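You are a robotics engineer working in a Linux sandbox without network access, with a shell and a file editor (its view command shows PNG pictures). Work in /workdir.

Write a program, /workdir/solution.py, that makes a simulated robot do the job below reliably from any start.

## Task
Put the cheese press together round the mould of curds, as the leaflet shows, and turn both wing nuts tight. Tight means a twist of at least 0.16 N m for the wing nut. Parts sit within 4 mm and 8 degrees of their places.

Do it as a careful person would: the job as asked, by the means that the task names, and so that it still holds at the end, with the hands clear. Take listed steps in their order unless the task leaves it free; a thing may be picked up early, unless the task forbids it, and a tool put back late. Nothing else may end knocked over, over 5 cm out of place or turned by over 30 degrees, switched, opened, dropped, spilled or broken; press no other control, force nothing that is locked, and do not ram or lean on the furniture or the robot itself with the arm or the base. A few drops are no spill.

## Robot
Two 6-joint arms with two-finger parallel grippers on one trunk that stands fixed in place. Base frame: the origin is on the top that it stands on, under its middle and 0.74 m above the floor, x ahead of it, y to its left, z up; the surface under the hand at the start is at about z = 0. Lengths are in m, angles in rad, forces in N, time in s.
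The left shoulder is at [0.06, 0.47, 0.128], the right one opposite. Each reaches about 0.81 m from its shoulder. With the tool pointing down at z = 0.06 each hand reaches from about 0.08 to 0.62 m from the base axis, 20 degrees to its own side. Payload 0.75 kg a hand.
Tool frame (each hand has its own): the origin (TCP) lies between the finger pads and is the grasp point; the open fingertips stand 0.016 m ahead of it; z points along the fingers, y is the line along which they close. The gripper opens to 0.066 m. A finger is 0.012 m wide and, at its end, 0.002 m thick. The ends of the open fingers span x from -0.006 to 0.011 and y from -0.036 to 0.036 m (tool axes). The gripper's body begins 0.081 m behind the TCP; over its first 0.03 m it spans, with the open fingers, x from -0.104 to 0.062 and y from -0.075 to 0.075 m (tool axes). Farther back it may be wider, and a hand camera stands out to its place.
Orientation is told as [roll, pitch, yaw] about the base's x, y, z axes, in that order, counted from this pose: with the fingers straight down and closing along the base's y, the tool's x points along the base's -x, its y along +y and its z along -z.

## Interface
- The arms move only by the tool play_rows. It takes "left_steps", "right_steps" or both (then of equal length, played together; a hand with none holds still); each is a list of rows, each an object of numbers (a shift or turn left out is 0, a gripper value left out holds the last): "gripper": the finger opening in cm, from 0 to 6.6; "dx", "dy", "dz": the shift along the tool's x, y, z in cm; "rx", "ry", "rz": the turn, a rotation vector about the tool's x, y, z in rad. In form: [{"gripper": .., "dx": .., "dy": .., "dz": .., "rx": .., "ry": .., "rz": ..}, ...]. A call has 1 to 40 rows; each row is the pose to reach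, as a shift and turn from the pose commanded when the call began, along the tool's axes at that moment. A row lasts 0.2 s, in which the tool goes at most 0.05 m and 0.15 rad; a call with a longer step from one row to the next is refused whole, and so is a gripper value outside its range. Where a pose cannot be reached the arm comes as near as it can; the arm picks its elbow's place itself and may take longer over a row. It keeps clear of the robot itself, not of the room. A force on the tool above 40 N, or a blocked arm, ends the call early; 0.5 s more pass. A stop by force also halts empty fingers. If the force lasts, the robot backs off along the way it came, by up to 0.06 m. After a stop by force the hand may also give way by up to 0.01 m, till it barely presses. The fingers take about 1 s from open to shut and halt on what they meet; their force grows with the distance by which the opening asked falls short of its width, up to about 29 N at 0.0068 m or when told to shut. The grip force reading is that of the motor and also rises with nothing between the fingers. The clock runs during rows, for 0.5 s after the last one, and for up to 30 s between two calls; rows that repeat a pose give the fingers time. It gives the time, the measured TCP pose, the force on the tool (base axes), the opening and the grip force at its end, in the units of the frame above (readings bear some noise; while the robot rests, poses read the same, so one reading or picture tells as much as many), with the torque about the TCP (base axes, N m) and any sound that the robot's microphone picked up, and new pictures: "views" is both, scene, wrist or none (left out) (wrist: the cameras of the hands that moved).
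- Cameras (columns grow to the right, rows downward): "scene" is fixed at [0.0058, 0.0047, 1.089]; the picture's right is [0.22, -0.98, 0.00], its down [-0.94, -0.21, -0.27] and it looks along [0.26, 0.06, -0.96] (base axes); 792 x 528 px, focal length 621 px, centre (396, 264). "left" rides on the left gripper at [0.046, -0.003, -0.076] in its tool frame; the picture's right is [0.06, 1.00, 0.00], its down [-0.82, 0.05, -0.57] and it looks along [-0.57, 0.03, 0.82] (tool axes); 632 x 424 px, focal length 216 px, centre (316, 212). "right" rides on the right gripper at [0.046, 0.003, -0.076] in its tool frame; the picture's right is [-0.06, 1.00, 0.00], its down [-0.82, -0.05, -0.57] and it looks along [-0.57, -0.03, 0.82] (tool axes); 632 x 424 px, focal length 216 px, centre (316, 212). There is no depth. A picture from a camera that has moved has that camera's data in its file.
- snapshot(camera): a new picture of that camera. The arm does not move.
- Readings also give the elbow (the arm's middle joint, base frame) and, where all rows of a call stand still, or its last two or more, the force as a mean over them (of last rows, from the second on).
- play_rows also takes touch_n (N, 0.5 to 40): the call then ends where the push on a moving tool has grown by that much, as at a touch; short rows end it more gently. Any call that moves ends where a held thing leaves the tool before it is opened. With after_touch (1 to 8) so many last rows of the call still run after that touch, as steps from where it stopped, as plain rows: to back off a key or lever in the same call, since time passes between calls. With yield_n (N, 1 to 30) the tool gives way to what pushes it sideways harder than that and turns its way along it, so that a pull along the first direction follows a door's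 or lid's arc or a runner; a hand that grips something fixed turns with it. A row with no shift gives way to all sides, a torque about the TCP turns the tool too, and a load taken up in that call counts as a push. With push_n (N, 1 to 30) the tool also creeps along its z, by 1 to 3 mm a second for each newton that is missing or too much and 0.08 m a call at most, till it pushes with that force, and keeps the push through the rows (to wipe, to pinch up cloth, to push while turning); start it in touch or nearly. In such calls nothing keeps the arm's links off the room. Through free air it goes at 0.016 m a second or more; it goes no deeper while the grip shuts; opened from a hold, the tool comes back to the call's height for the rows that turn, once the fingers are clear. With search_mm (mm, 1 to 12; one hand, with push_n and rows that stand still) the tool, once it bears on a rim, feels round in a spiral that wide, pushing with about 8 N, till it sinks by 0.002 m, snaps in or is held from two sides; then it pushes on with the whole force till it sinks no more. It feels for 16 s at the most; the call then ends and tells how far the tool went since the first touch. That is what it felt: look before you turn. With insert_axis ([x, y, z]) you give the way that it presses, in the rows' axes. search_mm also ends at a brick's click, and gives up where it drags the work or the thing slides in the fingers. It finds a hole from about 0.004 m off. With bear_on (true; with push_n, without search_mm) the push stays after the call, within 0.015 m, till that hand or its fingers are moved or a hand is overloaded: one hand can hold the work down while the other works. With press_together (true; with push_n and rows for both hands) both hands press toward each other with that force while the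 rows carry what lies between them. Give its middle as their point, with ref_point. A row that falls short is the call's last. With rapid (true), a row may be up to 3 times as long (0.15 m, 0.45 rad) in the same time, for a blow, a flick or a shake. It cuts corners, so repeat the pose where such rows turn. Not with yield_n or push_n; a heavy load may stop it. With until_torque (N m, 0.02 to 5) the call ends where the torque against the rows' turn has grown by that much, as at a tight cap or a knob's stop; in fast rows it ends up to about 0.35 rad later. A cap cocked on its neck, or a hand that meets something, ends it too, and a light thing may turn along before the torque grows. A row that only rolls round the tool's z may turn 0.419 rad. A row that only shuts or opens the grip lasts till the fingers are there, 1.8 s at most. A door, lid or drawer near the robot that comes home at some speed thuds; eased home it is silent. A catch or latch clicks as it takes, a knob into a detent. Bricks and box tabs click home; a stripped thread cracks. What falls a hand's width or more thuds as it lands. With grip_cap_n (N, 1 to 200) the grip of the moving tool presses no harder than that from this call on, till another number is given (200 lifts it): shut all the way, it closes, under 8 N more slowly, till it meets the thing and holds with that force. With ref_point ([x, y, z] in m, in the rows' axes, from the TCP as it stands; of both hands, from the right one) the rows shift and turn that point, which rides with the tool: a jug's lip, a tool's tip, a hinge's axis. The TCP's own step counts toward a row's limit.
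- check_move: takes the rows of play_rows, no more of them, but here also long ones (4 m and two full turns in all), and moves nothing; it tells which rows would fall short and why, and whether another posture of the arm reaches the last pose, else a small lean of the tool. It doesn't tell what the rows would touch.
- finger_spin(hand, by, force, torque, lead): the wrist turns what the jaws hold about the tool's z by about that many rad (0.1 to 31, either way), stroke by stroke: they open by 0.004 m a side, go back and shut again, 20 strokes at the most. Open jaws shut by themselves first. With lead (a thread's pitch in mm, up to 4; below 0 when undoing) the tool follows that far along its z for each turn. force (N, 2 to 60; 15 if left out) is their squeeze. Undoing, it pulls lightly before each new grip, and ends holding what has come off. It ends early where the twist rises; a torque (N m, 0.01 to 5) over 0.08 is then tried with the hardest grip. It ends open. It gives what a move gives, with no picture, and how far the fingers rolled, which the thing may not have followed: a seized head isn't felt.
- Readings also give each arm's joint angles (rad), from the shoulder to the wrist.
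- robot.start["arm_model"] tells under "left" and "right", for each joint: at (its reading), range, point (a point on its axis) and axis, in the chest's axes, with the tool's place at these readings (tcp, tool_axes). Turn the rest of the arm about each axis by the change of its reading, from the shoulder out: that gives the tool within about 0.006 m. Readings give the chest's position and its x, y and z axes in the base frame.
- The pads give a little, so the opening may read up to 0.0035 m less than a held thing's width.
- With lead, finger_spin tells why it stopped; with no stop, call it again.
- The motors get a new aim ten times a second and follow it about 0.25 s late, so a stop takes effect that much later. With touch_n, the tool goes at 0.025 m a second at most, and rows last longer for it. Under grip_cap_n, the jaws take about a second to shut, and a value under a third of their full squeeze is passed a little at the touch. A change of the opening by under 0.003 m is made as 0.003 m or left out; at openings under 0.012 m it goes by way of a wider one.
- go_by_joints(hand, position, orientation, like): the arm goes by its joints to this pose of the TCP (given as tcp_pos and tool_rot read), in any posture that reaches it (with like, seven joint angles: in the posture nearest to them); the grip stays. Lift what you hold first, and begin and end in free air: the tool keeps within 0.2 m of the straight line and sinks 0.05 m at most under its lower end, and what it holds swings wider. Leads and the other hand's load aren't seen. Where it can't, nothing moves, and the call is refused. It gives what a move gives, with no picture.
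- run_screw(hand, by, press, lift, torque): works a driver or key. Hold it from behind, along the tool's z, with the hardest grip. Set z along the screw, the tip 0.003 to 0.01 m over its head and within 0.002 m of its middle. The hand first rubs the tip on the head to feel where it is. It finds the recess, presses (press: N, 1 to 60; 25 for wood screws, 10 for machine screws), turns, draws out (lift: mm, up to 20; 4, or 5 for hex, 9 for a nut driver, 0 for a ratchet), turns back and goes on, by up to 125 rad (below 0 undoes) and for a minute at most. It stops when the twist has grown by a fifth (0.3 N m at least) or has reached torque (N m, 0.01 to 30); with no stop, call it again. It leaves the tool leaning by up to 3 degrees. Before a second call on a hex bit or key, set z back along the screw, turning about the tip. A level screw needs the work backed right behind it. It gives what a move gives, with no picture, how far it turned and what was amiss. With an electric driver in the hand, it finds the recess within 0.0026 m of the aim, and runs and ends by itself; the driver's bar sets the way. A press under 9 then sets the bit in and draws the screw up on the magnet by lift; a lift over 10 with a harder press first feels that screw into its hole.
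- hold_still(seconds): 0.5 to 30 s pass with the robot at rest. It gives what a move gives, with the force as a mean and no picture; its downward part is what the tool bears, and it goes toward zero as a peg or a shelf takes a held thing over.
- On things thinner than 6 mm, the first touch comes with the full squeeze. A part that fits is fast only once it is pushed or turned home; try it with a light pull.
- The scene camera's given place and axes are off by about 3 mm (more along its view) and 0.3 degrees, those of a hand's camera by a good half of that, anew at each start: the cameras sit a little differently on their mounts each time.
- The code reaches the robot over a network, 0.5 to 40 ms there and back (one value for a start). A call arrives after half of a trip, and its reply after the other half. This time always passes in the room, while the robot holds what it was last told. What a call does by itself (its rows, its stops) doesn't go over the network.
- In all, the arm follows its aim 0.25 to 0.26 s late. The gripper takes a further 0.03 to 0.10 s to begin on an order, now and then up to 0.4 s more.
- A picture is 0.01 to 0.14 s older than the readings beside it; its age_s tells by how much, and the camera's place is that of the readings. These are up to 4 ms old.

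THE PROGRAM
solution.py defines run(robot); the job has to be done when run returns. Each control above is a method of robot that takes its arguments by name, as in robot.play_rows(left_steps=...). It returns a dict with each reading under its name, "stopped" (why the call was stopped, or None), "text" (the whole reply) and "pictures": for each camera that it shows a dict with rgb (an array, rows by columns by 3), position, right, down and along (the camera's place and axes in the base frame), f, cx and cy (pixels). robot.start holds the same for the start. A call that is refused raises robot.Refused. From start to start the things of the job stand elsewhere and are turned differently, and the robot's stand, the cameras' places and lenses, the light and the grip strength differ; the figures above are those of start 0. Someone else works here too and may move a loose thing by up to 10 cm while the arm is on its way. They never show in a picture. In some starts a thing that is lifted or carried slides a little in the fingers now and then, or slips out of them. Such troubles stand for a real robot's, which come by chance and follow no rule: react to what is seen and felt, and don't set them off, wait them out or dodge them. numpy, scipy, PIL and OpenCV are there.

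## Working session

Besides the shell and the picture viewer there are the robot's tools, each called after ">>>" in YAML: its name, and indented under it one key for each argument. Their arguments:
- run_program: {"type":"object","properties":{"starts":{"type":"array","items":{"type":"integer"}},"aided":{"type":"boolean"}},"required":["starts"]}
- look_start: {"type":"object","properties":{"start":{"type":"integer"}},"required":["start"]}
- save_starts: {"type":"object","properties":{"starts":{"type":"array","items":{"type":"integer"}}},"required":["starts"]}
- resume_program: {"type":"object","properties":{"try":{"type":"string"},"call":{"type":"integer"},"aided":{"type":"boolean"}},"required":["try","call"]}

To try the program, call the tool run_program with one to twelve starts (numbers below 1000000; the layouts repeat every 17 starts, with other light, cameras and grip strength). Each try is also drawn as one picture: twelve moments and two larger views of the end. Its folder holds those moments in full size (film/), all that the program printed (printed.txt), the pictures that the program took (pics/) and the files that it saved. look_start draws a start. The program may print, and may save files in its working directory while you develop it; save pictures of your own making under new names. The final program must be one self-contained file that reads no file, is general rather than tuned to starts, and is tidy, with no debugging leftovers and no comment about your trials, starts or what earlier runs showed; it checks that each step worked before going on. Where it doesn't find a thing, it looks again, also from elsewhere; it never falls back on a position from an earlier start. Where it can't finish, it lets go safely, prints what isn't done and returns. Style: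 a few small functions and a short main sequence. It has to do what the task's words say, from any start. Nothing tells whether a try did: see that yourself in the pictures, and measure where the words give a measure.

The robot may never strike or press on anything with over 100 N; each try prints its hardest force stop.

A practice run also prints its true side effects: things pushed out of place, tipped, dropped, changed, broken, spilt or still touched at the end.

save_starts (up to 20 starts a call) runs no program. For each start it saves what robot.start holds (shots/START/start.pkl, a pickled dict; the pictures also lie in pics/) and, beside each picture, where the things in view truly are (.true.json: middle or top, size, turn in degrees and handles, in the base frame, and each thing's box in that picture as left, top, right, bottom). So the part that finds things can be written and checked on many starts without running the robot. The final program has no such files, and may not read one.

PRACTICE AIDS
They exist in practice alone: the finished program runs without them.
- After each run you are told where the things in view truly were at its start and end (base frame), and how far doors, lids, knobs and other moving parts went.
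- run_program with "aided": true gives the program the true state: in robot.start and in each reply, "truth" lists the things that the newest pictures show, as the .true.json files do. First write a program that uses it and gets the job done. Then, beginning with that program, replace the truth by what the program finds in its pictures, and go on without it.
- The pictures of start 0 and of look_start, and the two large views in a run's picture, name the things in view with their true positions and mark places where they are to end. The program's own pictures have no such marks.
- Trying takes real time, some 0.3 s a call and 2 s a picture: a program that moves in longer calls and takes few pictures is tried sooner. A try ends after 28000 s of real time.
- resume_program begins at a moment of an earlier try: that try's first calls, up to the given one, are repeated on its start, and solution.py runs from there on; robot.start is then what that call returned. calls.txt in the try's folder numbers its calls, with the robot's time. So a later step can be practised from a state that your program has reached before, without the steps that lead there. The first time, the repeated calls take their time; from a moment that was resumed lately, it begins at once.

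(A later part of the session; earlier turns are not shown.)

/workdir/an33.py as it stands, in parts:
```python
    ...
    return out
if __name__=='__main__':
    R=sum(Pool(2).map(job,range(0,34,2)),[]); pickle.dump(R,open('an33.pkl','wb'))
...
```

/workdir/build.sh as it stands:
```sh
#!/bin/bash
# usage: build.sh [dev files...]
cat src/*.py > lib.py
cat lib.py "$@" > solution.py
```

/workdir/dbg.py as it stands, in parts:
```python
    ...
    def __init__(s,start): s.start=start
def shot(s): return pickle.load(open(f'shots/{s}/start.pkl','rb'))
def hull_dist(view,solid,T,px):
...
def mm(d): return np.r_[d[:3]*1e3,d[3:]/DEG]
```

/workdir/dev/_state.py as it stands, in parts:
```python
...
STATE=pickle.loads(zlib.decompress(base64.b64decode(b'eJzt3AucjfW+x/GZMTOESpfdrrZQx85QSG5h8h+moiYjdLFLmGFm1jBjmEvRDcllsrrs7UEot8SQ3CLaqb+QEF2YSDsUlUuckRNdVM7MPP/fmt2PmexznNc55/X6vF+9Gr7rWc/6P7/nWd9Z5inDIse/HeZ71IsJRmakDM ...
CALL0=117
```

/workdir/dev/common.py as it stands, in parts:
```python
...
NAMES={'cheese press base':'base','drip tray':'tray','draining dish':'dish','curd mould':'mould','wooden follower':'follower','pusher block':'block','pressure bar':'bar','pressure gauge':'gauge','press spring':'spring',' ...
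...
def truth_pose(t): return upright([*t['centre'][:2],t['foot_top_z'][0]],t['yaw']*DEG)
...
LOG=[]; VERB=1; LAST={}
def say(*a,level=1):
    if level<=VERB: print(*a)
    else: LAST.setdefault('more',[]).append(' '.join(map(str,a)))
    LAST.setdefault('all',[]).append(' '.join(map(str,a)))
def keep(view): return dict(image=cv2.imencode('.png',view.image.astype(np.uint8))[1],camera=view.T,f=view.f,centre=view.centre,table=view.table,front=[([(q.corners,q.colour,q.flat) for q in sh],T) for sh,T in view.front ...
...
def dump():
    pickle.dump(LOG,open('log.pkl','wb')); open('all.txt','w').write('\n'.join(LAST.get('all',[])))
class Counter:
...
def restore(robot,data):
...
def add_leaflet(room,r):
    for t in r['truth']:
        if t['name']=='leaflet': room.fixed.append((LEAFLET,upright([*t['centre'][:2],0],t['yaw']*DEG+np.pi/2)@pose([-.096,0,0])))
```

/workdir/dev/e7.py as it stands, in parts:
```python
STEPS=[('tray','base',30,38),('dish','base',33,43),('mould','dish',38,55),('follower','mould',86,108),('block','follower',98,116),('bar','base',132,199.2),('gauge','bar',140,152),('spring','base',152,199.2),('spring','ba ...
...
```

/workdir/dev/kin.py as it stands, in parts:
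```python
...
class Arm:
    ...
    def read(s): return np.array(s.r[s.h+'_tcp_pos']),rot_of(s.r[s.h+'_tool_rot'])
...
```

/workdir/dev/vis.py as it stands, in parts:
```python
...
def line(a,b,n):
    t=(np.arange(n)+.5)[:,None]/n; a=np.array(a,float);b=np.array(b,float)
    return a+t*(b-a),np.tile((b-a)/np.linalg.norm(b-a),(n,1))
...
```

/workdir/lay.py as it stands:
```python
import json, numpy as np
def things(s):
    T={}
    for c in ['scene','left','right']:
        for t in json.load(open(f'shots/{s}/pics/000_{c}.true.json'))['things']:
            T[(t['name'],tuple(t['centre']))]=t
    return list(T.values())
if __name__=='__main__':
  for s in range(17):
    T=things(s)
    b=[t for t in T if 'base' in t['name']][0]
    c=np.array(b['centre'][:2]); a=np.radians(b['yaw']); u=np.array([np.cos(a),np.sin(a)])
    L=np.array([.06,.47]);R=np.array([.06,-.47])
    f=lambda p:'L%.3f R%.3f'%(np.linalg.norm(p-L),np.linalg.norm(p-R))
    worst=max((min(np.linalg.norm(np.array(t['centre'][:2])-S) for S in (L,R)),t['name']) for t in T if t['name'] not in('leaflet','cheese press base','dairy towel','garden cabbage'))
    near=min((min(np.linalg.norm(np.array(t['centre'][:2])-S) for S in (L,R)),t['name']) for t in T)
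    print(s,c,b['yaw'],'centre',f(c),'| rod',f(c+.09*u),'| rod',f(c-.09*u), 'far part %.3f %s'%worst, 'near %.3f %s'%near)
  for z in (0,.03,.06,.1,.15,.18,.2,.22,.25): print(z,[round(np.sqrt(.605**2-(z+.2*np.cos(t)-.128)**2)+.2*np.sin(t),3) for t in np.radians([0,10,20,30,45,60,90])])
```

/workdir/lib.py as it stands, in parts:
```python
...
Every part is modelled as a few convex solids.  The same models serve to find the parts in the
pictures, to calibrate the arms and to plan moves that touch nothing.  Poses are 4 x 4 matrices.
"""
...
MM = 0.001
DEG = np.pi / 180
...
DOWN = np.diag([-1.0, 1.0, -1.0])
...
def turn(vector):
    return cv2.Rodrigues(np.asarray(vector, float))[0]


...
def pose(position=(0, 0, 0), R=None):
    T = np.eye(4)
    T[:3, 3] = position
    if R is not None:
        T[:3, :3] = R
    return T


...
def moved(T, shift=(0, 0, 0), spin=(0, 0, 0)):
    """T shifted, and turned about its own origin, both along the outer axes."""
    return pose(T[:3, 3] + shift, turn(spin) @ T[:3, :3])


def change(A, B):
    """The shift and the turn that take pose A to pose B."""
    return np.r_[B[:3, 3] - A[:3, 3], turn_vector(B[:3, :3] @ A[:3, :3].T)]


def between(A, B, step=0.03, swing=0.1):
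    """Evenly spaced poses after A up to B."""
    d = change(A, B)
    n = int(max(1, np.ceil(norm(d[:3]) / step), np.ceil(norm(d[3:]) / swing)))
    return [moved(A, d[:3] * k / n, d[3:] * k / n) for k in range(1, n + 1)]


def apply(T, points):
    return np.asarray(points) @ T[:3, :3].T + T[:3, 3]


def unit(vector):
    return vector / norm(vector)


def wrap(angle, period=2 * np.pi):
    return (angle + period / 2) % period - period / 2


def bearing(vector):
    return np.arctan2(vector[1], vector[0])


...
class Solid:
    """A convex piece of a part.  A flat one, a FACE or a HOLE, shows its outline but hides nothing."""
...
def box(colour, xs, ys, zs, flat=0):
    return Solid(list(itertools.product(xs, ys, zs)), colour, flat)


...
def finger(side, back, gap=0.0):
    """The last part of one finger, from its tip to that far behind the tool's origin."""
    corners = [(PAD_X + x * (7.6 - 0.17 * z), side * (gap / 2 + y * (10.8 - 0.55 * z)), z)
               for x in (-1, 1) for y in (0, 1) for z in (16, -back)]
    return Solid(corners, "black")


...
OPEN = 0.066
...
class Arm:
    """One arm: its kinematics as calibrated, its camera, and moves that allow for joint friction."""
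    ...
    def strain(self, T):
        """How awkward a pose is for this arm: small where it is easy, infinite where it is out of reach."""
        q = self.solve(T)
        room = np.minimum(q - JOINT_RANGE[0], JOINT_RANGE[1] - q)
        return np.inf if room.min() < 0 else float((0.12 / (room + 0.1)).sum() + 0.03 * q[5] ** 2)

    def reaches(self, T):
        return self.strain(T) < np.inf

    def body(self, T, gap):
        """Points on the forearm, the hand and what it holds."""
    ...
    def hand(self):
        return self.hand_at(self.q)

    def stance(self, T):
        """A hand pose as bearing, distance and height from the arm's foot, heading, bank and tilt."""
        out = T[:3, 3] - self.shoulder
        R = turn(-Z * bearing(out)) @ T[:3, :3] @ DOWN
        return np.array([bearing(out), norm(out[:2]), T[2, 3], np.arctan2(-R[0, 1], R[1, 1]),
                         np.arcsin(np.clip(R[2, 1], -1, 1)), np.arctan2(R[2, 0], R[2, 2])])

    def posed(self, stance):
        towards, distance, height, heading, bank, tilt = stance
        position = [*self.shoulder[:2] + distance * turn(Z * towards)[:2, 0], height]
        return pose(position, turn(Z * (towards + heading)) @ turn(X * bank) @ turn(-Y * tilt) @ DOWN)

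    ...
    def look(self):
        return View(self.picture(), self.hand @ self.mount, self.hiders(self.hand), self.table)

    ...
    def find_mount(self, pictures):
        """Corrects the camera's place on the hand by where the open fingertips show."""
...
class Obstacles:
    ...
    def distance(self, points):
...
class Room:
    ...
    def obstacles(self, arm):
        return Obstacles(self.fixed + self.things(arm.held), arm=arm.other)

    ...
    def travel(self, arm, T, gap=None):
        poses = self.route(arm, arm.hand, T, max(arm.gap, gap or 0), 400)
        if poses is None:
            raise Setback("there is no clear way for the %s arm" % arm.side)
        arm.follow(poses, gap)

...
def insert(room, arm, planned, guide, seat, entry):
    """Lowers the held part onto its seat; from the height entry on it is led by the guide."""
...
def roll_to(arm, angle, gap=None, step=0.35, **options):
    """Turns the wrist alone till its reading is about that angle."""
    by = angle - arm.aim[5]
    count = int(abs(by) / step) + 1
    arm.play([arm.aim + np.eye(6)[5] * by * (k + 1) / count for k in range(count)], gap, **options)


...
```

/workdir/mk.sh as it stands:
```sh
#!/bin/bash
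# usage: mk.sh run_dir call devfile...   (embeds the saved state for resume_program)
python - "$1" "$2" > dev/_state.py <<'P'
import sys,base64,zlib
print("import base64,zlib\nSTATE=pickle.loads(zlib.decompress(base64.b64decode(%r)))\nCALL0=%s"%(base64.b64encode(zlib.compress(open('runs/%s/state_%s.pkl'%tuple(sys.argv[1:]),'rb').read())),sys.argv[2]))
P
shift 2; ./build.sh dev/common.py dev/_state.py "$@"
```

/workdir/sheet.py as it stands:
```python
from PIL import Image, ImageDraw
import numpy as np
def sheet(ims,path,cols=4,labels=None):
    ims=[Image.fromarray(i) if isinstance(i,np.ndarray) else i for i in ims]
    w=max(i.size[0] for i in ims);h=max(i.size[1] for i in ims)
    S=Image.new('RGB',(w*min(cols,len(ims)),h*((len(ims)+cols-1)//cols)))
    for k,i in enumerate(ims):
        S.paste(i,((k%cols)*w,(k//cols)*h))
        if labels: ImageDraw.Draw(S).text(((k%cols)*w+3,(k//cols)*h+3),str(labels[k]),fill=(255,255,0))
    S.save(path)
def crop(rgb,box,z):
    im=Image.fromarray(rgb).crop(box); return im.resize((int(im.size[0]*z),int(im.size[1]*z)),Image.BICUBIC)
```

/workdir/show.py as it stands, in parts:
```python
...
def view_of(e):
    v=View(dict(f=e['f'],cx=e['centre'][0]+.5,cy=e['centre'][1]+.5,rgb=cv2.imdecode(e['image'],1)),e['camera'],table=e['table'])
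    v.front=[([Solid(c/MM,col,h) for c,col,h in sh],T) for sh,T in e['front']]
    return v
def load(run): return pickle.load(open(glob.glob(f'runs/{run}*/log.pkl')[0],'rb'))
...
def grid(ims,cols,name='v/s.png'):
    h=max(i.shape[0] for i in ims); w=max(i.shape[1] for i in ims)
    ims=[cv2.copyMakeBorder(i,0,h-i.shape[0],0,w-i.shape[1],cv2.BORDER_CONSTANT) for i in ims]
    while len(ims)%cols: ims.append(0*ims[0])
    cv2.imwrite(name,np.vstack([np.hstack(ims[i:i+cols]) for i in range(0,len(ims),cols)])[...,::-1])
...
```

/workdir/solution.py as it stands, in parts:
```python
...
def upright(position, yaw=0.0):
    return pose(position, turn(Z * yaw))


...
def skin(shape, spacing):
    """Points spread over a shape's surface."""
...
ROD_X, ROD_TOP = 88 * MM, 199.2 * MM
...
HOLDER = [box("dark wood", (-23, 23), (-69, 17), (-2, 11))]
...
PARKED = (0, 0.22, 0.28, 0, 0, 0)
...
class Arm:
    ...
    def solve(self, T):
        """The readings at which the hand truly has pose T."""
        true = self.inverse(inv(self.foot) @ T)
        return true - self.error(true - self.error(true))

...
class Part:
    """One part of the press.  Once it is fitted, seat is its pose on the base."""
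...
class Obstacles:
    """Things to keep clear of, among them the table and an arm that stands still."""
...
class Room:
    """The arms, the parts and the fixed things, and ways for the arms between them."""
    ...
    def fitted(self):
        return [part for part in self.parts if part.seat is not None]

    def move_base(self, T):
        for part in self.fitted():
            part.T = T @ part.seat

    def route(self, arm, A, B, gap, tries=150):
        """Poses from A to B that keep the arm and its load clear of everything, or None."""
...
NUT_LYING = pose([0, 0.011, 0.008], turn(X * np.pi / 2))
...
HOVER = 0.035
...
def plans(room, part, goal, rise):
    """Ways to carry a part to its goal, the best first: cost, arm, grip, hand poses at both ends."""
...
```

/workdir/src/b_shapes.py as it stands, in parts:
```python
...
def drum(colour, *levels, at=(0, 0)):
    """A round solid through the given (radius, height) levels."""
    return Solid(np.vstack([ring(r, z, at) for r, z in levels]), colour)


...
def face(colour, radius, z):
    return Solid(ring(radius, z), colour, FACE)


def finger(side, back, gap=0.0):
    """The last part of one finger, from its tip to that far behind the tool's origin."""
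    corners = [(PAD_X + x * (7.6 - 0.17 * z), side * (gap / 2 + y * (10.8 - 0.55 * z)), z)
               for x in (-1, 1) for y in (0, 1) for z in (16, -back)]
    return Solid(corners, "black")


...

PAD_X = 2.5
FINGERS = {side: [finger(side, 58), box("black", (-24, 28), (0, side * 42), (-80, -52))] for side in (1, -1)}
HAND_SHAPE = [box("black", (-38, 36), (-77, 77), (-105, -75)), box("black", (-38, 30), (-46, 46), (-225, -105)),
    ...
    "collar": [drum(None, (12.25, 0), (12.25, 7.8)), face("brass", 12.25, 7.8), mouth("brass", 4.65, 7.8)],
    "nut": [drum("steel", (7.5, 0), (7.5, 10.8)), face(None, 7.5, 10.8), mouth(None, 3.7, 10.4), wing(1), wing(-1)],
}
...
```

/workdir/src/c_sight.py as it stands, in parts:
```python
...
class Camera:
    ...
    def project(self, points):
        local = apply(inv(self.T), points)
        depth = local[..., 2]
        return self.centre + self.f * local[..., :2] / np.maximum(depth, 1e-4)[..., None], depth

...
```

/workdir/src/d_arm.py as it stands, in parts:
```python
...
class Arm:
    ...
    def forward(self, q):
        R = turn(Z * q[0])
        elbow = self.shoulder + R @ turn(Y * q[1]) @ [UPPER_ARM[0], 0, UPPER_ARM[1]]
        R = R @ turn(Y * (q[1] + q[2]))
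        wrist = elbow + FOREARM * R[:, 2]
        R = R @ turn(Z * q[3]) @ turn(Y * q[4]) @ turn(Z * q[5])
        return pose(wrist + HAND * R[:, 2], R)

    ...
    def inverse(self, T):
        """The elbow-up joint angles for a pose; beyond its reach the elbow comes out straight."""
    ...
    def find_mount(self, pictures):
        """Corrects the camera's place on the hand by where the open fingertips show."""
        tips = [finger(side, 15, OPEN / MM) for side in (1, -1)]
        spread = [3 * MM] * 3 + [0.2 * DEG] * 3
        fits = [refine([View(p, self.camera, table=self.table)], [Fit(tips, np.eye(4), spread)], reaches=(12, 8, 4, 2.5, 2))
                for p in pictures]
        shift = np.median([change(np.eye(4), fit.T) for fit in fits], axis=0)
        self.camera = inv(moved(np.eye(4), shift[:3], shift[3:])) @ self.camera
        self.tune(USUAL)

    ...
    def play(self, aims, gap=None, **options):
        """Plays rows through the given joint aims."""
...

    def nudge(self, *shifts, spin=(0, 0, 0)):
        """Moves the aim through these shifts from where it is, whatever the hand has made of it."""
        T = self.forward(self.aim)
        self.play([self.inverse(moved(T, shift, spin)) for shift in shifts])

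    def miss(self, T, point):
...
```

```bash
cd /workdir && cat > dev/e11.py <<'E'
def run(robot):
    robot=Counter(robot)
    try:
        robot.n=CALL0; room=restore(robot,STATE); len(room.fixed)<5 and add_leaflet(room,robot.snapshot(camera='scene'))
        L,R=room.arms; P=np.array([.40,.09,.16])
        T=pose(P,turn(Z*0)@DOWN); room.travel(L,T,0.0)
        best=[]
        for h in range(-60,61,10):
          for t in (60,75,90):
            for d in (.10,.12):
              for flip in (0,1):
                s=R.stance(pose(P)); s[3:]=h*DEG+flip*np.pi,0,t*DEG*(1-2*flip); H=R.posed(s); C=H@R.mount
                u=np.r_[H[:2,2],0]; u=unit(u); H=moved(H,P-u*(d+.02)-C[:3,3]-Z*.01)
                if R.reaches(H): best.append((R.strain(H)+.02/max(1e-4,room.obstacles(R).distance(R.body(H,OPEN)))+abs(apply(inv(H@R.mount),P)[1])*20,h,t,d,flip,H))
        b=min(best,key=lambda b:b[0]); say(b[:5]); H=b[5]; room.travel(R,H,OPEN)
        u=P-(R.hand@R.mount)[:3,3]; want=bearing(u)-bearing(L.hand[:,1]); q=L.aim[5]-wrap(want,np.pi); q=wrap(q+np.pi/2,np.pi)-np.pi; say(q)
        for k,g in ((0,0),(2,0),(1,0),(1,.03)):
            roll_to(L,q+k*np.pi/2,g); v=R.look(); LOG.append(dict(views=[keep(v)],hand=L.hand,gap=L.gap))
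    finally: dump()
E
./mk.sh 010_start14 53 dev/e11.py
```

```text
(no output)
```

>>> resume_program:
  try: "010_start14"
  call: 53

```text
start 14: the program crashed; ended at 127 s after 1 calls; force stops 0; side effects: none; picture: runs/024_start14/film.png
truly, at the start (base frame, m): cheese press base middle [0.205, 0.041, 0.1], turned -97.0 degrees; drip tray middle [0.373, 0.204, 0.007], turned -91.0 degrees; draining dish middle [0.202, 0.266, 0.011], turned -88.0 degrees; curd mould middle [0.146, -0.204, 0.035], turned -7.0 degrees; wooden follower middle [0.308, -0.406, 0.015], turned -114.0 degrees; pusher block middle [0.315, -0.169, 0.017], turned -9.0 degrees; pressure bar middle [0.339, -0.002, 0.01], turned -83.0 degrees; pressure gauge middle [0.305, 0.375, 0.036], turned -90.0 degrees; press spring middle [0.061, 0.053, 0.015], turned 67.0 degrees; brass collar middle [-0.001, 0.223, 0.004], turned 152.0 degrees; press spring middle [0.058, -0.172, 0.015], turned -69.0 degrees; brass collar middle [0.006, -0.127, 0.004], turned -168.0 degrees; wing nut middle [0.096, 0.22, 0.008], turned 95.0 degrees; wing nut middle [0.196, -0.367, 0.008], turned -16.0 degrees; leaflet middle [0.593, -0.007, 0.133], turned -90.0 degrees; dairy towel middle [0.58, -0.37, 0.008], turned -82.0 degrees
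truly, at the end (base frame, m): cheese press base middle [0.205, 0.041, 0.1], turned -97.0 degrees; drip tray middle [0.373, 0.204, 0.007], turned -91.0 degrees; draining dish middle [0.202, 0.266, 0.011], turned -88.0 degrees; curd mould middle [0.146, -0.204, 0.035], turned -7.0 degrees; wooden follower middle [0.308, -0.406, 0.015], turned -114.0 degrees; pusher block middle [0.315, -0.169, 0.017], turned -9.0 degrees; pressure bar middle [0.339, -0.002, 0.01], turned -83.0 degrees; pressure gauge middle [0.305, 0.375, 0.036], turned -90.0 degrees; press spring middle [0.061, 0.053, 0.015], turned 67.0 degrees; brass collar middle [-0.001, 0.223, 0.004], turned 152.0 degrees; press spring middle [0.058, -0.172, 0.015], turned -69.0 degrees; brass collar middle [0.006, -0.127, 0.004], turned -168.0 degrees; wing nut middle [0.096, 0.22, 0.008], turned 95.0 degrees; wing nut middle [0.196, -0.367, 0.008], turned -16.0 degrees; dairy towel middle [0.58, -0.37, 0.008], turned -82.0 degrees
Traceback (most recent call last):
  File "solution.py", line 1350, in run
    robot.n=CALL0; room=restore(robot,STATE); len(room.fixed)<5 and add_leaflet(room,robot.snapshot(camera='scene'))
                                                                    ~~~~~~~~~~~^^^^^^^^^^^^^^^^^^^^^^^^^^^^^^^^^^^^^
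  File "solution.py", line 1342, in add_leaflet
    for t in r['truth']:
             ~^^^^^^^^^
KeyError: 'truth'
```

>>> resume_program:
  try: "010_start14"
  call: 53
  aided: true

```text
start 14: the program ran to its end; ended at 147 s after 12 calls; force stops 0; side effects: none; picture: runs/025_start14/film.png
truly, at the start (base frame, m): cheese press base middle [0.205, 0.041, 0.1], turned -97.0 degrees; drip tray middle [0.373, 0.204, 0.007], turned -91.0 degrees; draining dish middle [0.202, 0.266, 0.011], turned -88.0 degrees; curd mould middle [0.146, -0.204, 0.035], turned -7.0 degrees; wooden follower middle [0.308, -0.406, 0.015], turned -114.0 degrees; pusher block middle [0.315, -0.169, 0.017], turned -9.0 degrees; pressure bar middle [0.339, -0.002, 0.01], turned -83.0 degrees; pressure gauge middle [0.305, 0.375, 0.036], turned -90.0 degrees; press spring middle [0.061, 0.053, 0.015], turned 67.0 degrees; brass collar middle [-0.001, 0.223, 0.004], turned 152.0 degrees; press spring middle [0.058, -0.172, 0.015], turned -69.0 degrees; brass collar middle [0.006, -0.127, 0.004], turned -168.0 degrees; wing nut middle [0.096, 0.22, 0.008], turned 95.0 degrees; wing nut middle [0.196, -0.367, 0.008], turned -16.0 degrees; leaflet middle [0.593, -0.007, 0.133], turned -90.0 degrees; dairy towel middle [0.58, -0.37, 0.008], turned -82.0 degrees
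truly, at the end (base frame, m): cheese press base middle [0.205, 0.041, 0.1], turned -97.0 degrees; drip tray middle [0.373, 0.204, 0.007], turned -91.0 degrees; draining dish middle [0.202, 0.266, 0.011], turned -88.0 degrees; curd mould middle [0.146, -0.204, 0.035], turned -7.0 degrees; wooden follower middle [0.308, -0.406, 0.015], turned -114.0 degrees; pusher block middle [0.315, -0.169, 0.017], turned -9.0 degrees; pressure bar middle [0.339, -0.002, 0.01], turned -83.0 degrees; pressure gauge middle [0.305, 0.375, 0.036], turned -90.0 degrees; press spring middle [0.061, 0.053, 0.015], turned 67.0 degrees; brass collar middle [-0.001, 0.223, 0.004], turned 152.0 degrees; press spring middle [0.058, -0.172, 0.015], turned -69.0 degrees; brass collar middle [0.006, -0.127, 0.004], turned -168.0 degrees; wing nut middle [0.096, 0.22, 0.008], turned 95.0 degrees; wing nut middle [0.196, -0.367, 0.008], turned -16.0 degrees; leaflet middle [0.593, -0.007, 0.133], turned -90.0 degrees; dairy towel middle [0.58, -0.37, 0.008], turned -82.0 degrees
(np.float64(3.7498253233887655), 40, 60, 0.1, 1)
-2.618814105953974
```

```bash
cd /workdir && cat > an39.py <<'E'
from show import *
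L=load('025'); ims=[]
for e in L:
    v=view_of(e['views'][0]); H=e['hand']; c=v.project(apply(H,[0,0,-.012]))[0].astype(int); box=np.array([c[0]-55,c[1]-70,c[0]+55,c[1]+70]); z=3.4
    im=np.array(crop((255*(v.image/255)**.6).astype(np.uint8),box,z))
    P=lambda p:tuple(np.round((v.project(apply(H,np.array(p)*MM))[0]+.5-box[:2])*z-.5).astype(int).tolist())
    cv2.line(im,P([0,0,-50]),P([0,0,25]),(255,255,0),1)
    for s in (1,-1):
        k=finger(s,58,e['gap']/MM).corners/MM
        for i in range(0,8,2): cv2.line(im,P(k[i]),P(k[i+1]),(255,0,255),1)
    for zz in (16,0,-20): cv2.line(im,P([-10,0,zz]),P([10,0,zz]),(0,255,255),1); 
    cv2.circle(im,P([10,0,0]),4,(255,0,0),-1); ims.append(im)
grid(ims,4)
E
python an39.py
```

```text
(no output)
```

View /workdir/v/s.png

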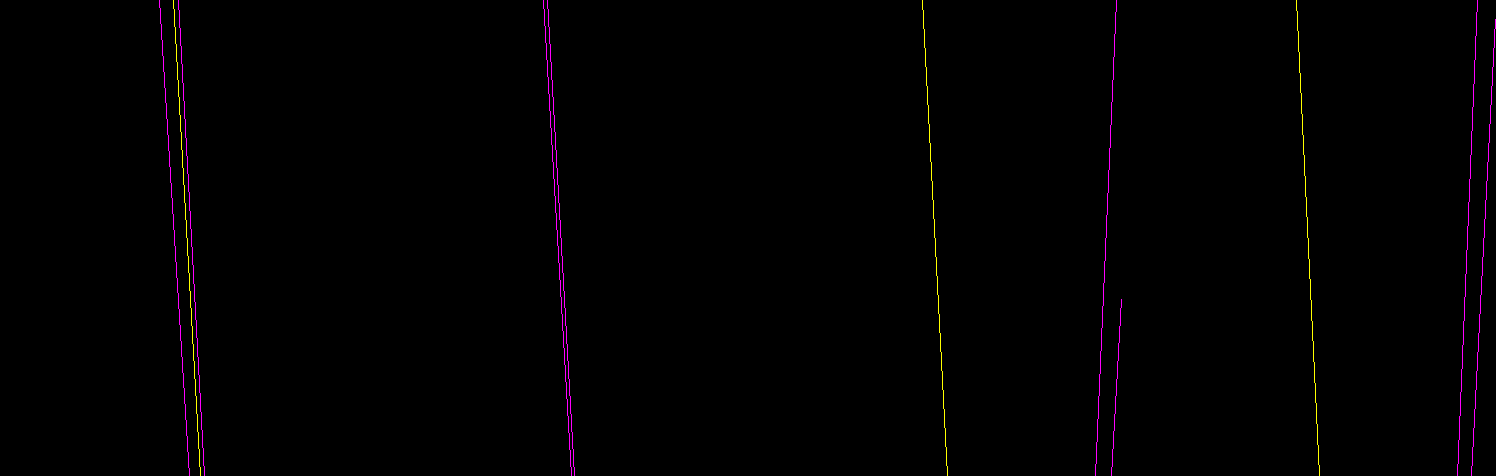

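```bash
cd /workdir && sed -i 's/for t in (60,75,90)/for t in (45,55,65)/; s/for flip in (0,1)/for flip in (0,)/; s/P-u\*(d+.02)-C\[:3,3\]-Z\*.01/P-u*(d+.05)-C[:3,3]-Z*.01/' dev/e11.py && ./mk.sh 010_start14 53 dev/e11.py && sed -i "s/'025'/'026'/" an39.py
```

```text
(no output)
```

>>> resume_program:
  try: "010_start14"
  call: 53
  aided: true

```text
start 14: the program ran to its end; ended at 144 s after 11 calls; force stops 0; side effects: none; picture: runs/026_start14/film.png
truly, at the start (base frame, m): cheese press base middle [0.205, 0.041, 0.1], turned -97.0 degrees; drip tray middle [0.373, 0.204, 0.007], turned -91.0 degrees; draining dish middle [0.202, 0.266, 0.011], turned -88.0 degrees; curd mould middle [0.146, -0.204, 0.035], turned -7.0 degrees; wooden follower middle [0.308, -0.406, 0.015], turned -114.0 degrees; pusher block middle [0.315, -0.169, 0.017], turned -9.0 degrees; pressure bar middle [0.339, -0.002, 0.01], turned -83.0 degrees; pressure gauge middle [0.305, 0.375, 0.036], turned -90.0 degrees; press spring middle [0.061, 0.053, 0.015], turned 67.0 degrees; brass collar middle [-0.001, 0.223, 0.004], turned 152.0 degrees; press spring middle [0.058, -0.172, 0.015], turned -69.0 degrees; brass collar middle [0.006, -0.127, 0.004], turned -168.0 degrees; wing nut middle [0.096, 0.22, 0.008], turned 95.0 degrees; wing nut middle [0.196, -0.367, 0.008], turned -16.0 degrees; leaflet middle [0.593, -0.007, 0.133], turned -90.0 degrees; dairy towel middle [0.58, -0.37, 0.008], turned -82.0 degrees
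truly, at the end (base frame, m): cheese press base middle [0.205, 0.041, 0.1], turned -97.0 degrees; drip tray middle [0.373, 0.204, 0.007], turned -91.0 degrees; draining dish middle [0.202, 0.266, 0.011], turned -88.0 degrees; curd mould middle [0.146, -0.204, 0.035], turned -7.0 degrees; wooden follower middle [0.308, -0.406, 0.015], turned -114.0 degrees; pusher block middle [0.315, -0.169, 0.017], turned -9.0 degrees; pressure bar middle [0.339, -0.002, 0.01], turned -83.0 degrees; pressure gauge middle [0.305, 0.375, 0.036], turned -90.0 degrees; press spring middle [0.061, 0.053, 0.015], turned 67.0 degrees; brass collar middle [-0.001, 0.223, 0.004], turned 152.0 degrees; press spring middle [0.058, -0.172, 0.015], turned -69.0 degrees; brass collar middle [0.006, -0.127, 0.004], turned -168.0 degrees; wing nut middle [0.096, 0.22, 0.008], turned 95.0 degrees; wing nut middle [0.196, -0.367, 0.008], turned -16.0 degrees; leaflet middle [0.593, -0.007, 0.133], turned -90.0 degrees; dairy towel middle [0.58, -0.37, 0.008], turned -82.0 degrees
(np.float64(2.2157703005776925), 30, 65, 0.12, 0)
-2.4478593666873376
```

```bash
cd /workdir && python an39.py
```

```text
(no output)
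```

View /workdir/v/s.png

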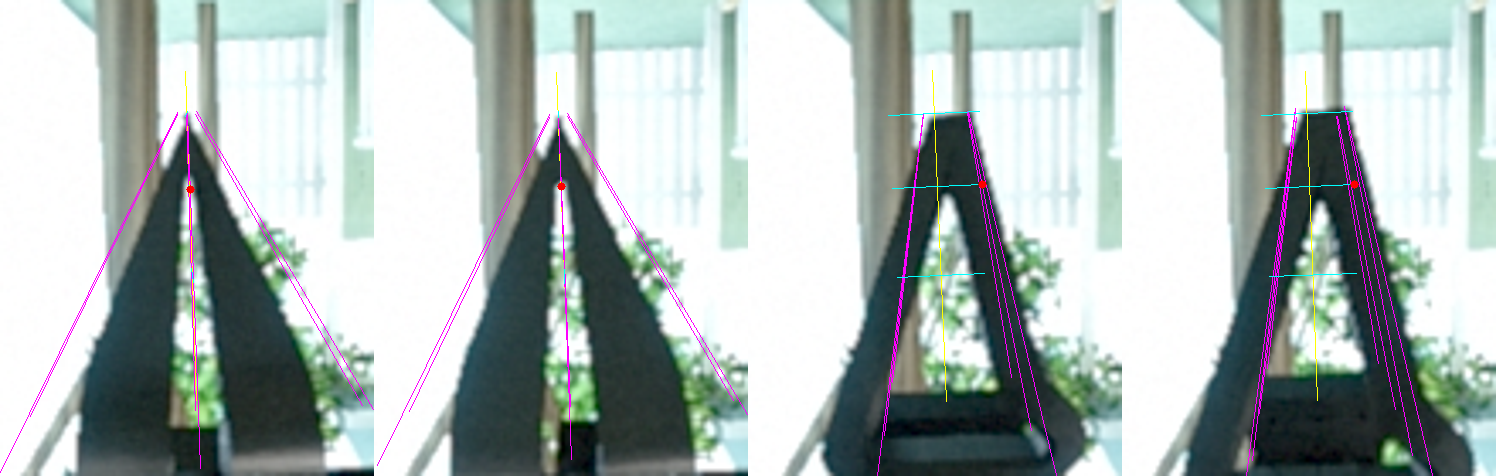

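```bash
cd /workdir && cat > an38.py <<'E'
import lib
from dbg import *
from multiprocessing import Pool
class Fake:
    def __init__(s,start): s.start=start
def job(par):
    px,w0,w1,t0,t1=par
    lib.finger=lambda side,back,gap=0.0: Solid([(px+x*(w0-w1*z+.0016*z*z),side*(gap/2+y*(t0-t1*z)),z) for x in (-1,1) for y in (0,1) for z in (16,-back)],'black')
    R=[]
    for s in range(0,34):
        st=pickle.load(open(f'shots/{s}/start.pkl','rb'))
        for side in ('left','right'):
            b=Arm(Fake(st),side); c=b.camera.copy(); b.find_mount([st['pictures'][side]]); R.append(mm(change(c,b.camera)))
    R=np.array(R); return par,R.mean(0),np.median(R,0),R.std(0)
if __name__=='__main__':
    for r in Pool(2).map(job,[(2.9,8.1,.235,8.3,.42),(2.9,8.5,.235,8.3,.42),(2.9,8.5,.235,9,.44),(3.2,8.5,.235,9,.44)]): print(r[0],r[1][:3],r[2][:3],r[3][:3])
E
python an38.py
```

```text
(2.9, 8.1, 0.235, 8.3, 0.42) [-0.33 -0.5   2.2 ] [-0.59 -0.5   1.92] [2.13 1.21 2.  ]
(2.9, 8.5, 0.235, 8.3, 0.42) [-0.32 -0.52  3.68] [-0.51 -0.38  3.6 ] [2.05 1.18 1.88]
(2.9, 8.5, 0.235, 9, 0.44) [-0.08 -0.5   4.  ] [-0.28 -0.37  4.09] [2.12 1.23 1.87]
(3.2, 8.5, 0.235, 9, 0.44) [ 0.27 -0.5   3.94] [ 0.17 -0.41  4.12] [2.07 1.24 1.89]
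```

```bash
cd /workdir && python - <<'E'
s=open('an38.py').read()
s=s.replace("px,w0,w1,t0,t1=par","px,w0,w1,t0,t1,r,bk=par").replace("side*(gap/2+y*(t0-t1*z)),z) for x in (-1,1) for y in (0,1) for z in (16,-back)]","side*(gap/2+(t0-t1*z if y else max(0,2-z)*r)),z) for x in (-1,1) for y in (0,1) for z in (16,2,-bk)]")
s=s.replace("[(2.9,8.1,.235,8.3,.42),(2.9,8.5,.235,8.3,.42),(2.9,8.5,.235,9,.44),(3.2,8.5,.235,9,.44)]","[(2.9,8.1,.235,8.3,.42,.1,15),(2.9,8.1,.235,8.3,.42,.06,15),(2.9,8.1,.235,8.3,.42,.1,4),(3.0,8.2,.235,8.5,.42,.1,15),(3.0,8.2,.235,8.5,.42,.14,15),(3.0,8.2,.235,8.5,.42,.1,25)]")
open('an38.py','w').write(s)
E
python an38.py
```

```text
(2.9, 8.1, 0.235, 8.3, 0.42, 0.1, 15) [ 0.31 -0.49  1.14] [ 0.27 -0.48  1.08] [2.1  1.08 2.09]
(2.9, 8.1, 0.235, 8.3, 0.42, 0.06, 15) [-0.05 -0.49  1.49] [-0.17 -0.55  1.4 ] [2.08 1.01 2.07]
(2.9, 8.1, 0.235, 8.3, 0.42, 0.1, 4) [-1.07 -0.49  0.46] [-1.21 -0.52  0.4 ] [2.08 1.07 2.04]
(3.0, 8.2, 0.235, 8.5, 0.42, 0.1, 15) [ 0.56 -0.48  1.34] [ 0.48 -0.49  1.23] [2.1  1.06 2.07]
(3.0, 8.2, 0.235, 8.5, 0.42, 0.14, 15) [ 0.56 -0.48  1.25] [ 0.44 -0.41  1.2 ] [2.1  1.14 2.07]
(3.0, 8.2, 0.235, 8.5, 0.42, 0.1, 25) [ 2.05 -0.48  2.26] [ 2.01 -0.45  2.21] [2.11 1.04 1.91]
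```

```bash
cd /workdir && python - <<'E'
p='src/b_shapes.py'; s=open(p).read()
a=s.index("    corners = [(PAD_X"); b=s.index('    return Solid(corners, "black")')
s=s[:a]+'''    corners = [(PAD_X + x * (8.1 - 0.235 * z + 0.0016 * z * z), side * (gap / 2 + y), z)
               for x in (-1, 1) for z in (16, 2, -back) for y in (max(0, 2 - z) / 10, 8.3 - 0.42 * z)]
'''+s[b:]
s=s.replace("PAD_X = 2.5","PAD_X = 2.9").replace('drum("steel", (7.5, 0), (7.5, 10.8)), face(None, 7.5, 10.8)','drum("steel", (7.7, 0), (7.7, 10.8)), face(None, 7.7, 10.8)').replace('box("black", (-24, 28), (0, side * 42), (-80, -52))','box("black", (-26, 32), (0, side * 42), (-80, -52))')
open(p,'w').write(s)
p='src/d_arm.py'; s=open(p).read()
s=s.replace("finger(side, 15, OPEN / MM)","finger(side, 11, OPEN / MM)")
s=s.replace('''        T = self.forward(self.aim)
        self.play([self.inverse(moved(T, shift, spin)) for shift in shifts])
''','''        T = self.forward(self.aim)
        self.play([self.inverse(P) for P in between(T, moved(T, shift, spin))])
''').replace('''    def nudge(self, *shifts, spin=(0, 0, 0)):
        """Moves the aim through these shifts from where it is, whatever the hand has made of it."""''','''    def nudge(self, shift, spin=(0, 0, 0)):
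        """Moves the aim on from where it is, whatever the hand has made of it."""''')
open(p,'w').write(s)
E
python - <<'E'
import sys; sys.path.insert(0,'/workdir')
from lay import things
K=['cheese press base','drip tray','draining dish','curd mould','wooden follower','pusher block','pressure bar','pressure gauge','press spring','brass collar','wing nut']
import numpy as np
lo=np.full(2,9.);hi=-lo
for s in range(17):
    T=things(s)
    for t in T:
        if t['name'] in K: lo=np.minimum(lo,t['centre'][:2]); hi=np.maximum(hi,t['centre'][:2])
    print(s,[(t['name'][:8],np.round(t['centre'][:2],2).tolist(),np.round(t['size'],2).tolist() if t['name']!='leaflet' else round(t['yaw'])) for t in T if t['name'] not in K])
print(lo,hi)
E
```

```text
0 [('leaflet', [0.68, -0.02], -90)]
1 [('leaflet', [0.69, -0.07], -90)]
2 [('leaflet', [0.62, -0.06], -91), ('dairy to', [0.63, -0.47], [0.16, 0.16, 0.02])]
3 [('leaflet', [0.64, -0.02], -90)]
4 [('leaflet', [0.69, -0.02], -89)]
5 [('leaflet', [0.64, -0.01], -93)]
6 [('leaflet', [0.68, -0.07], -88)]
7 [('leaflet', [0.7, -0.06], -90)]
8 [('leaflet', [0.64, -0.07], -89)]
9 [('leaflet', [0.69, -0.1], -88)]
10 [('leaflet', [0.67, 0.05], -90)]
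11 [('leaflet', [0.69, -0.0], -90)]
12 [('dairy to', [0.68, -0.32], [0.16, 0.16, 0.02]), ('garden c', [0.67, -0.78], [0.16, 0.15, 0.14])]
13 [('dairy to', [0.58, -0.37], [0.16, 0.16, 0.02]), ('garden c', [0.57, -0.83], [0.16, 0.15, 0.14])]
14 [('leaflet', [0.59, -0.01], -90), ('dairy to', [0.58, -0.37], [0.16, 0.16, 0.02])]
15 [('leaflet', [0.66, 0.03], -91)]
16 [('leaflet', [0.68, -0.05], -92)]
[-0.025 -0.515] [0.573 0.507]
```

```bash
cd /workdir && cat > src/j_drag.py <<'E'

# ---------------------------------------------------------------- drawing the press nearer

RODS = np.array([[ROD_X, 0, 0], [-ROD_X, 0, 0]])
EASY_REACH = 0.505
TRAIL_LENGTH = 0.225


def rod_reach(room, T):
    """How far the farther rod is from its nearer arm, with the base at pose T."""
    return max(min(norm((rod - arm.shoulder)[:2]) for arm in room.arms) for rod in apply(T, RODS))


def dragged(T, rod, shift):
    """The base's pose once one of its rods has been pulled by a small shift."""
    out = unit(T[:3, :3] @ rod)
    spun = moved(T, spin=np.cross(out, shift) / TRAIL_LENGTH)
    return moved(spun, apply(T, rod) + shift - apply(spun, rod))


def drags(room):
    """Straight pulls on a rod that bring the press nearer and touch nothing: cost, rod, the base's poses."""
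    press = room.fitted()
    obstacles = Obstacles(room.fixed + room.things(*press), table=False)
    points = np.vstack([apply(part.seat, part.skin[::2]) for part in press])
    needed, found = min(0.02, obstacles.distance(apply(room.base.T, points)) - 2 * MM), []
    for rod, angle in itertools.product(RODS, np.arange(0, 360, 12) * DEG):
        poses, best = [room.base.T], rod_reach(room, room.base.T) - 0.01
        while len(poses) < 22 and best > EASY_REACH:
            poses = poses + [dragged(poses[-1], rod, 0.01 * turn(Z * angle)[:, 0])]
            clearance, reach = obstacles.distance(apply(poses[-1], points)), rod_reach(room, poses[-1])
            if clearance < needed:
                break
            if reach < best:
                best = reach
                found.append((max(reach, EASY_REACH) + 0.001 * len(poses) - 0.5 * clearance, rod, poses))
    return sorted(found, key=lambda drag: drag[0])


def rod_hold(room, rod, poses):
    """The arm and the hand pose that best hold a rod low down all along a pull; None if there is none."""
    press, options = room.fitted(), []
    start = apply(poses[0], rod) + 0.058 * Z
    around = Obstacles(room.fixed + room.things(*press))
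    own = Obstacles([(part.shape, part.seat) for part in press])
    for arm, heading, tilt in itertools.product(room.arms, np.arange(-120, 121, 15) * DEG, np.array([52, 60, 70]) * DEG):
        hand = arm.posed([*arm.stance(pose(start))[:3], heading, 0, tilt]) @ pose([-PAD_X * MM, 0, -0.007])
        stages = [(moved(hand, apply(T, rod) - apply(poses[0], rod)), T) for T in poses[::4] + poses[-1:]]
        stages += [(H @ pose([0, 0, -0.035]), T) for H, T in (stages[0], stages[-1])]
        strain = max(arm.strain(H) for H, _ in stages)
        if strain < np.inf:
            bodies = [(arm.body(H, 0.03), T) for H, T in stages]
            clearance = min(min(around.distance(body), own.distance(apply(inv(T), body))) for body, T in bodies)
            if clearance > 0.006:
                options.append((strain + 0.02 / clearance, arm, hand))
    return min(options, key=lambda option: option[0])[1:] if options else None


def plan_drag(room, enough):
    """The best pull that leaves no rod farther off than enough: arm, hand pose, rod, the base's poses."""
    for _, rod, poses in [drag for drag in drags(room) if rod_reach(room, drag[2][-1]) < enough][:12]:
        hold = rod_hold(room, rod, poses)
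        if hold:
            return *hold, rod, poses
    return None

E
cat > t1.py <<'E'
from solution import *
from lay import things
import sys
from multiprocessing import Pool
class Fake:
    def __init__(s,start): s.start=start
def job(s):
    room=Room(Fake(pickle.load(open(f'shots/{s}/start.pkl','rb')))); tr=things(s)+things(s+17); seen=set()
    for t in tr:
        key=(t['name'],*np.round(t['centre'][:2],1))
        if t['name'] in NAMES and not any(p.kind==NAMES[t['name']] and norm(p.T[:2,3]-t['centre'][:2])<.03 for p in room.parts):
            T=truth_pose(t); n=NAMES[t['name']]
            if n=='nut': T=T@NUT_LYING
            room.parts.append(Part(n,T))
            if n=='gauge': room.fixed.append((HOLDER,T))
    add_leaflet(room,dict(truth=[t for t in tr if t['name']=='leaflet'][:1]))
    room.base=[p for p in room.parts if p.kind=='base'][0]; room.base.seat=np.eye(4); out=[]; t0=time.time()
    for a in room.arms: a.q=a.solve(a.posed(PARKED))
    for n,(kind,guide,z,entry) in enumerate(STEPS+[('nut','base',198,199.2)]*2):
        if rod_reach(room,room.base.T)>.535:
            d=plan_drag(room,.52)
            if d: out.append('DRAG %s %.2f>%.2f %dcm'%(d[0].side[0],rod_reach(room,room.base.T),rod_reach(room,d[3][-1]),len(d[3])-1)); room.move_base(d[3][-1])
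        x=0 if kind not in('spring','collar','nut') else ROD_X*(1 if n%2 else -1); seat=pose([x,0,z*MM]); seats=[seat@upright([0,0,0],a*DEG) for a in range(0,180 if kind=='nut' else 1,15)]
        P=sorted([(*p,part) for part in room.parts if part.kind==kind and part.seat is None for st in seats for p in plans(room,part,room.base.T@st,(entry-z)*MM+.03)],key=lambda p:p[0])
        if P:
            cost,arm,grip,start,end,part=P[0]; r0=room.route(arm,arm.posed(PARKED),moved(start,Z*HOVER),grip.opening); arm.held,arm.grasp=part,inv(start)@part.T
            r=room.route(arm,moved(start,Z*HOVER),moved(end,Z*((entry-z)*MM+.03)),grip.width); arm.held=None
            out.append('%s:%s%.0f/%.0f%s'%(kind[:3],arm.side[0],arm.stance(end)[5]/DEG,cost,'' if r and r0 else ' NOROUTE'))
        else: out.append(kind[:3]+':NONE'); part=[p for p in room.parts if p.kind==kind and p.seat is None]; part=part[0] if part else None
        if part: part.seat=seat; room.move_base(room.base.T)
    return '%d %s | %.2f %.0fs'%(s,' '.join(out),rod_reach(room,room.base.T),time.time()-t0)
if __name__=='__main__':
    for r in Pool(2).map(job,list(map(int,sys.argv[1:])) or range(17)): print(r)
E
./build.sh dev/common.py dev/e7.py; python t1.py
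```

```text
0 tra:l0/2 DRAG l 0.59>0.50 13cm dis:l0/2 mou:r52/4 fol:NONE blo:l22/3 bar:l0/3 gau:l12/2 spr:l12/2 spr:l22/2 col:l12/2 col:l22/2 nut:l65/5 nut:r-70/5 | 0.50 11s
1 tra:l32/3 dis:r12/2 DRAG l 0.64>0.51 18cm mou:r22/2 fol:r12/3 blo:r12/3 bar:l22/4 gau:l32/3 spr:l22/2 spr:r22/2 col:l22/2 col:r22/2 nut:r52/3 nut:l52/5 | 0.51 10s
2 tra:l12/2 dis:r12/3 mou:r0/2 fol:r0/2 blo:r12/3 bar:r12/4 gau:l32/3 spr:r12/2 spr:l22/3 col:r12/2 col:l22/3 nut:l-55/5 NOROUTE nut:r-70/6 | 0.53 12s
3 tra:l0/2 DRAG l 0.55>0.50 6cm dis:l0/2 mou:r22/3 fol:r42/3 blo:r42/4 bar:l0/3 gau:l12/2 spr:l12/2 spr:r52/4 col:l12/2 col:l12/2 nut:l52/3 nut:r52/4 | 0.50 11s
4 tra:l0/2 dis:l0/2 mou:r22/3 fol:l32/4 blo:r42/3 bar:l12/4 gau:l22/3 spr:r22/2 spr:l12/2 col:r22/2 col:r42/4 nut:NONE nut:NONE | 0.52 9s
5 tra:l0/2 dis:l0/2 mou:r12/2 fol:l12/3 blo:r12/3 bar:l12/3 gau:l22/2 spr:r12/2 spr:l12/2 col:r12/2 col:l12/2 nut:r52/3 nut:l52/4 | 0.45 10s
6 tra:l12/3 dis:l12/3 mou:r22/2 fol:r12/3 blo:r12/3 bar:r22/5 gau:l42/3 spr:r42/3 spr:l32/3 col:r32/3 col:l32/3 nut:l52/4 nut:NONE | 0.61 20s
7 tra:l12/2 dis:l12/3 mou:r22/2 fol:r12/3 blo:r12/2 bar:r12/3 gau:l32/3 spr:r32/3 spr:l22/3 col:r12/2 col:l22/2 nut:r52/3 nut:l52/3 | 0.53 10s
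8 tra:l0/2 dis:l0/3 mou:r0/2 fol:r12/3 blo:r0/3 bar:r0/4 gau:l32/3 spr:r12/2 spr:r42/3 col:r22/3 col:l42/4 nut:l52/3 nut:NONE | 0.53 10s
9 tra:l32/3 dis:r12/2 mou:r22/2 fol:r12/3 blo:r12/3 bar:r22/4 gau:l52/4 spr:r42/4 spr:l42/3 col:r42/4 col:l32/3 nut:NONE nut:NONE | 0.63 37s
10 tra:l0/2 DRAG l 0.60>0.50 13cm dis:l0/2 mou:r52/4 fol:r52/5 blo:NONE bar:l0/3 gau:l12/2 spr:l12/2 spr:l32/3 col:l12/2 col:r32/3 nut:l52/3 nut:r52/3 | 0.50 9s
11 tra:l0/2 dis:l32/3 mou:r12/3 fol:r12/3 blo:r12/3 bar:r22/4 gau:l32/3 spr:l42/3 spr:r12/2 col:l32/3 col:r12/2 nut:l52/4 nut:NONE | 0.62 43s
12 tra:l0/2 DRAG l 0.60>0.50 14cm dis:l0/2 mou:l22/2 fol:l42/4 blo:NONE bar:l0/3 gau:l12/2 spr:l12/2 spr:l22/3 col:l12/2 col:l42/3 nut:l52/3 nut:NONE | 0.50 10s
13 tra:l0/2 dis:l0/2 mou:r12/2 fol:r12/3 blo:r12/3 bar:l22/4 gau:l12/2 spr:r12/2 spr:l22/2 col:r12/2 col:l0/2 nut:r52/3 nut:NONE | 0.45 11s
14 tra:l0/2 dis:l0/2 mou:r12/2 fol:r12/3 blo:r12/3 bar:r12/4 gau:l12/2 spr:r12/2 spr:l32/4 col:r12/2 col:l0/2 nut:l65/5 nut:NONE | 0.44 13s
15 tra:l0/2 dis:l0/2 mou:r12/3 fol:r12/3 blo:r12/3 bar:r22/4 gau:NONE spr:r22/2 spr:l12/2 col:r12/2 col:l22/2 nut:r52/3 nut:NONE | 0.50 9s
16 tra:l0/2 dis:l0/2 mou:r22/2 fol:r12/3 blo:r12/3 bar:l22/4 gau:l22/2 spr:r22/2 spr:l22/3 col:r12/2 col:l12/2 nut:l52/3 nut:l-55/4 | 0.47 12s
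```

```bash
cd /workdir && python - <<'E'
from lay import things
import numpy as np
for s in range(17):
    T=things(s)+things(s+17); g=[t for t in T if 'gauge' in t['name']][0]; b=[t for t in T if 'base' in t['name']][0]
    d=lambda t:np.linalg.norm(np.array(t['centre'][:2])-[[.06,.47],[.06,-.47]],axis=1).round(2)
    print(s,g['centre'][:2],g['yaw'],d(g),'base',d(b),b['yaw'])
E
python -c "
import cv2,numpy as np,glob
print(glob.glob('/workdir/v/*'))"
```

```text
0 [0.405, 0.375] -90.0 [0.36 0.91] base [0.53 0.63] -2.0
1 [0.405, 0.275] -90.0 [0.4  0.82] base [0.7  0.57] 79.0
2 [0.355, 0.275] -90.0 [0.35 0.8 ] base [0.61 0.46] -89.0
3 [0.355, 0.325] -90.0 [0.33 0.85] base [0.5  0.57] -179.0
4 [0.405, 0.375] -90.0 [0.36 0.91] base [0.54 0.59] -89.0
5 [0.355, 0.375] -90.0 [0.31 0.9 ] base [0.5  0.53] -90.0
6 [0.405, 0.275] -90.0 [0.4  0.82] base [0.62 0.55] -3.0
7 [0.405, 0.275] -90.0 [0.4  0.82] base [0.6 0.5] -92.0
8 [0.355, 0.275] -90.0 [0.35 0.8 ] base [0.59 0.49] 171.0
9 [0.405, 0.275] -90.0 [0.4  0.82] base [0.65 0.55] 12.0
10 [0.405, 0.375] -90.0 [0.36 0.91] base [0.54 0.62] -4.0
11 [0.405, 0.325] -90.0 [0.37 0.87] base [0.62 0.57] 40.0
12 [0.405, 0.425] -90.0 [0.35 0.96] base [0.53 0.65] 175.0
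13 [0.305, 0.375] -90.0 [0.26 0.88] base [0.47 0.53] -92.0
14 [0.305, 0.375] -90.0 [0.26 0.88] base [0.45 0.53] -97.0
['/workdir/v/m2.png', '/workdir/v/m0.png', '/workdir/v/a.png', '/workdir/v/s.png', '/workdir/v/m1.png', '/workdir/v/b.png']Traceback (most recent call last):
  File "<stdin>", line 4, in <module>
IndexError: list index out of range
```

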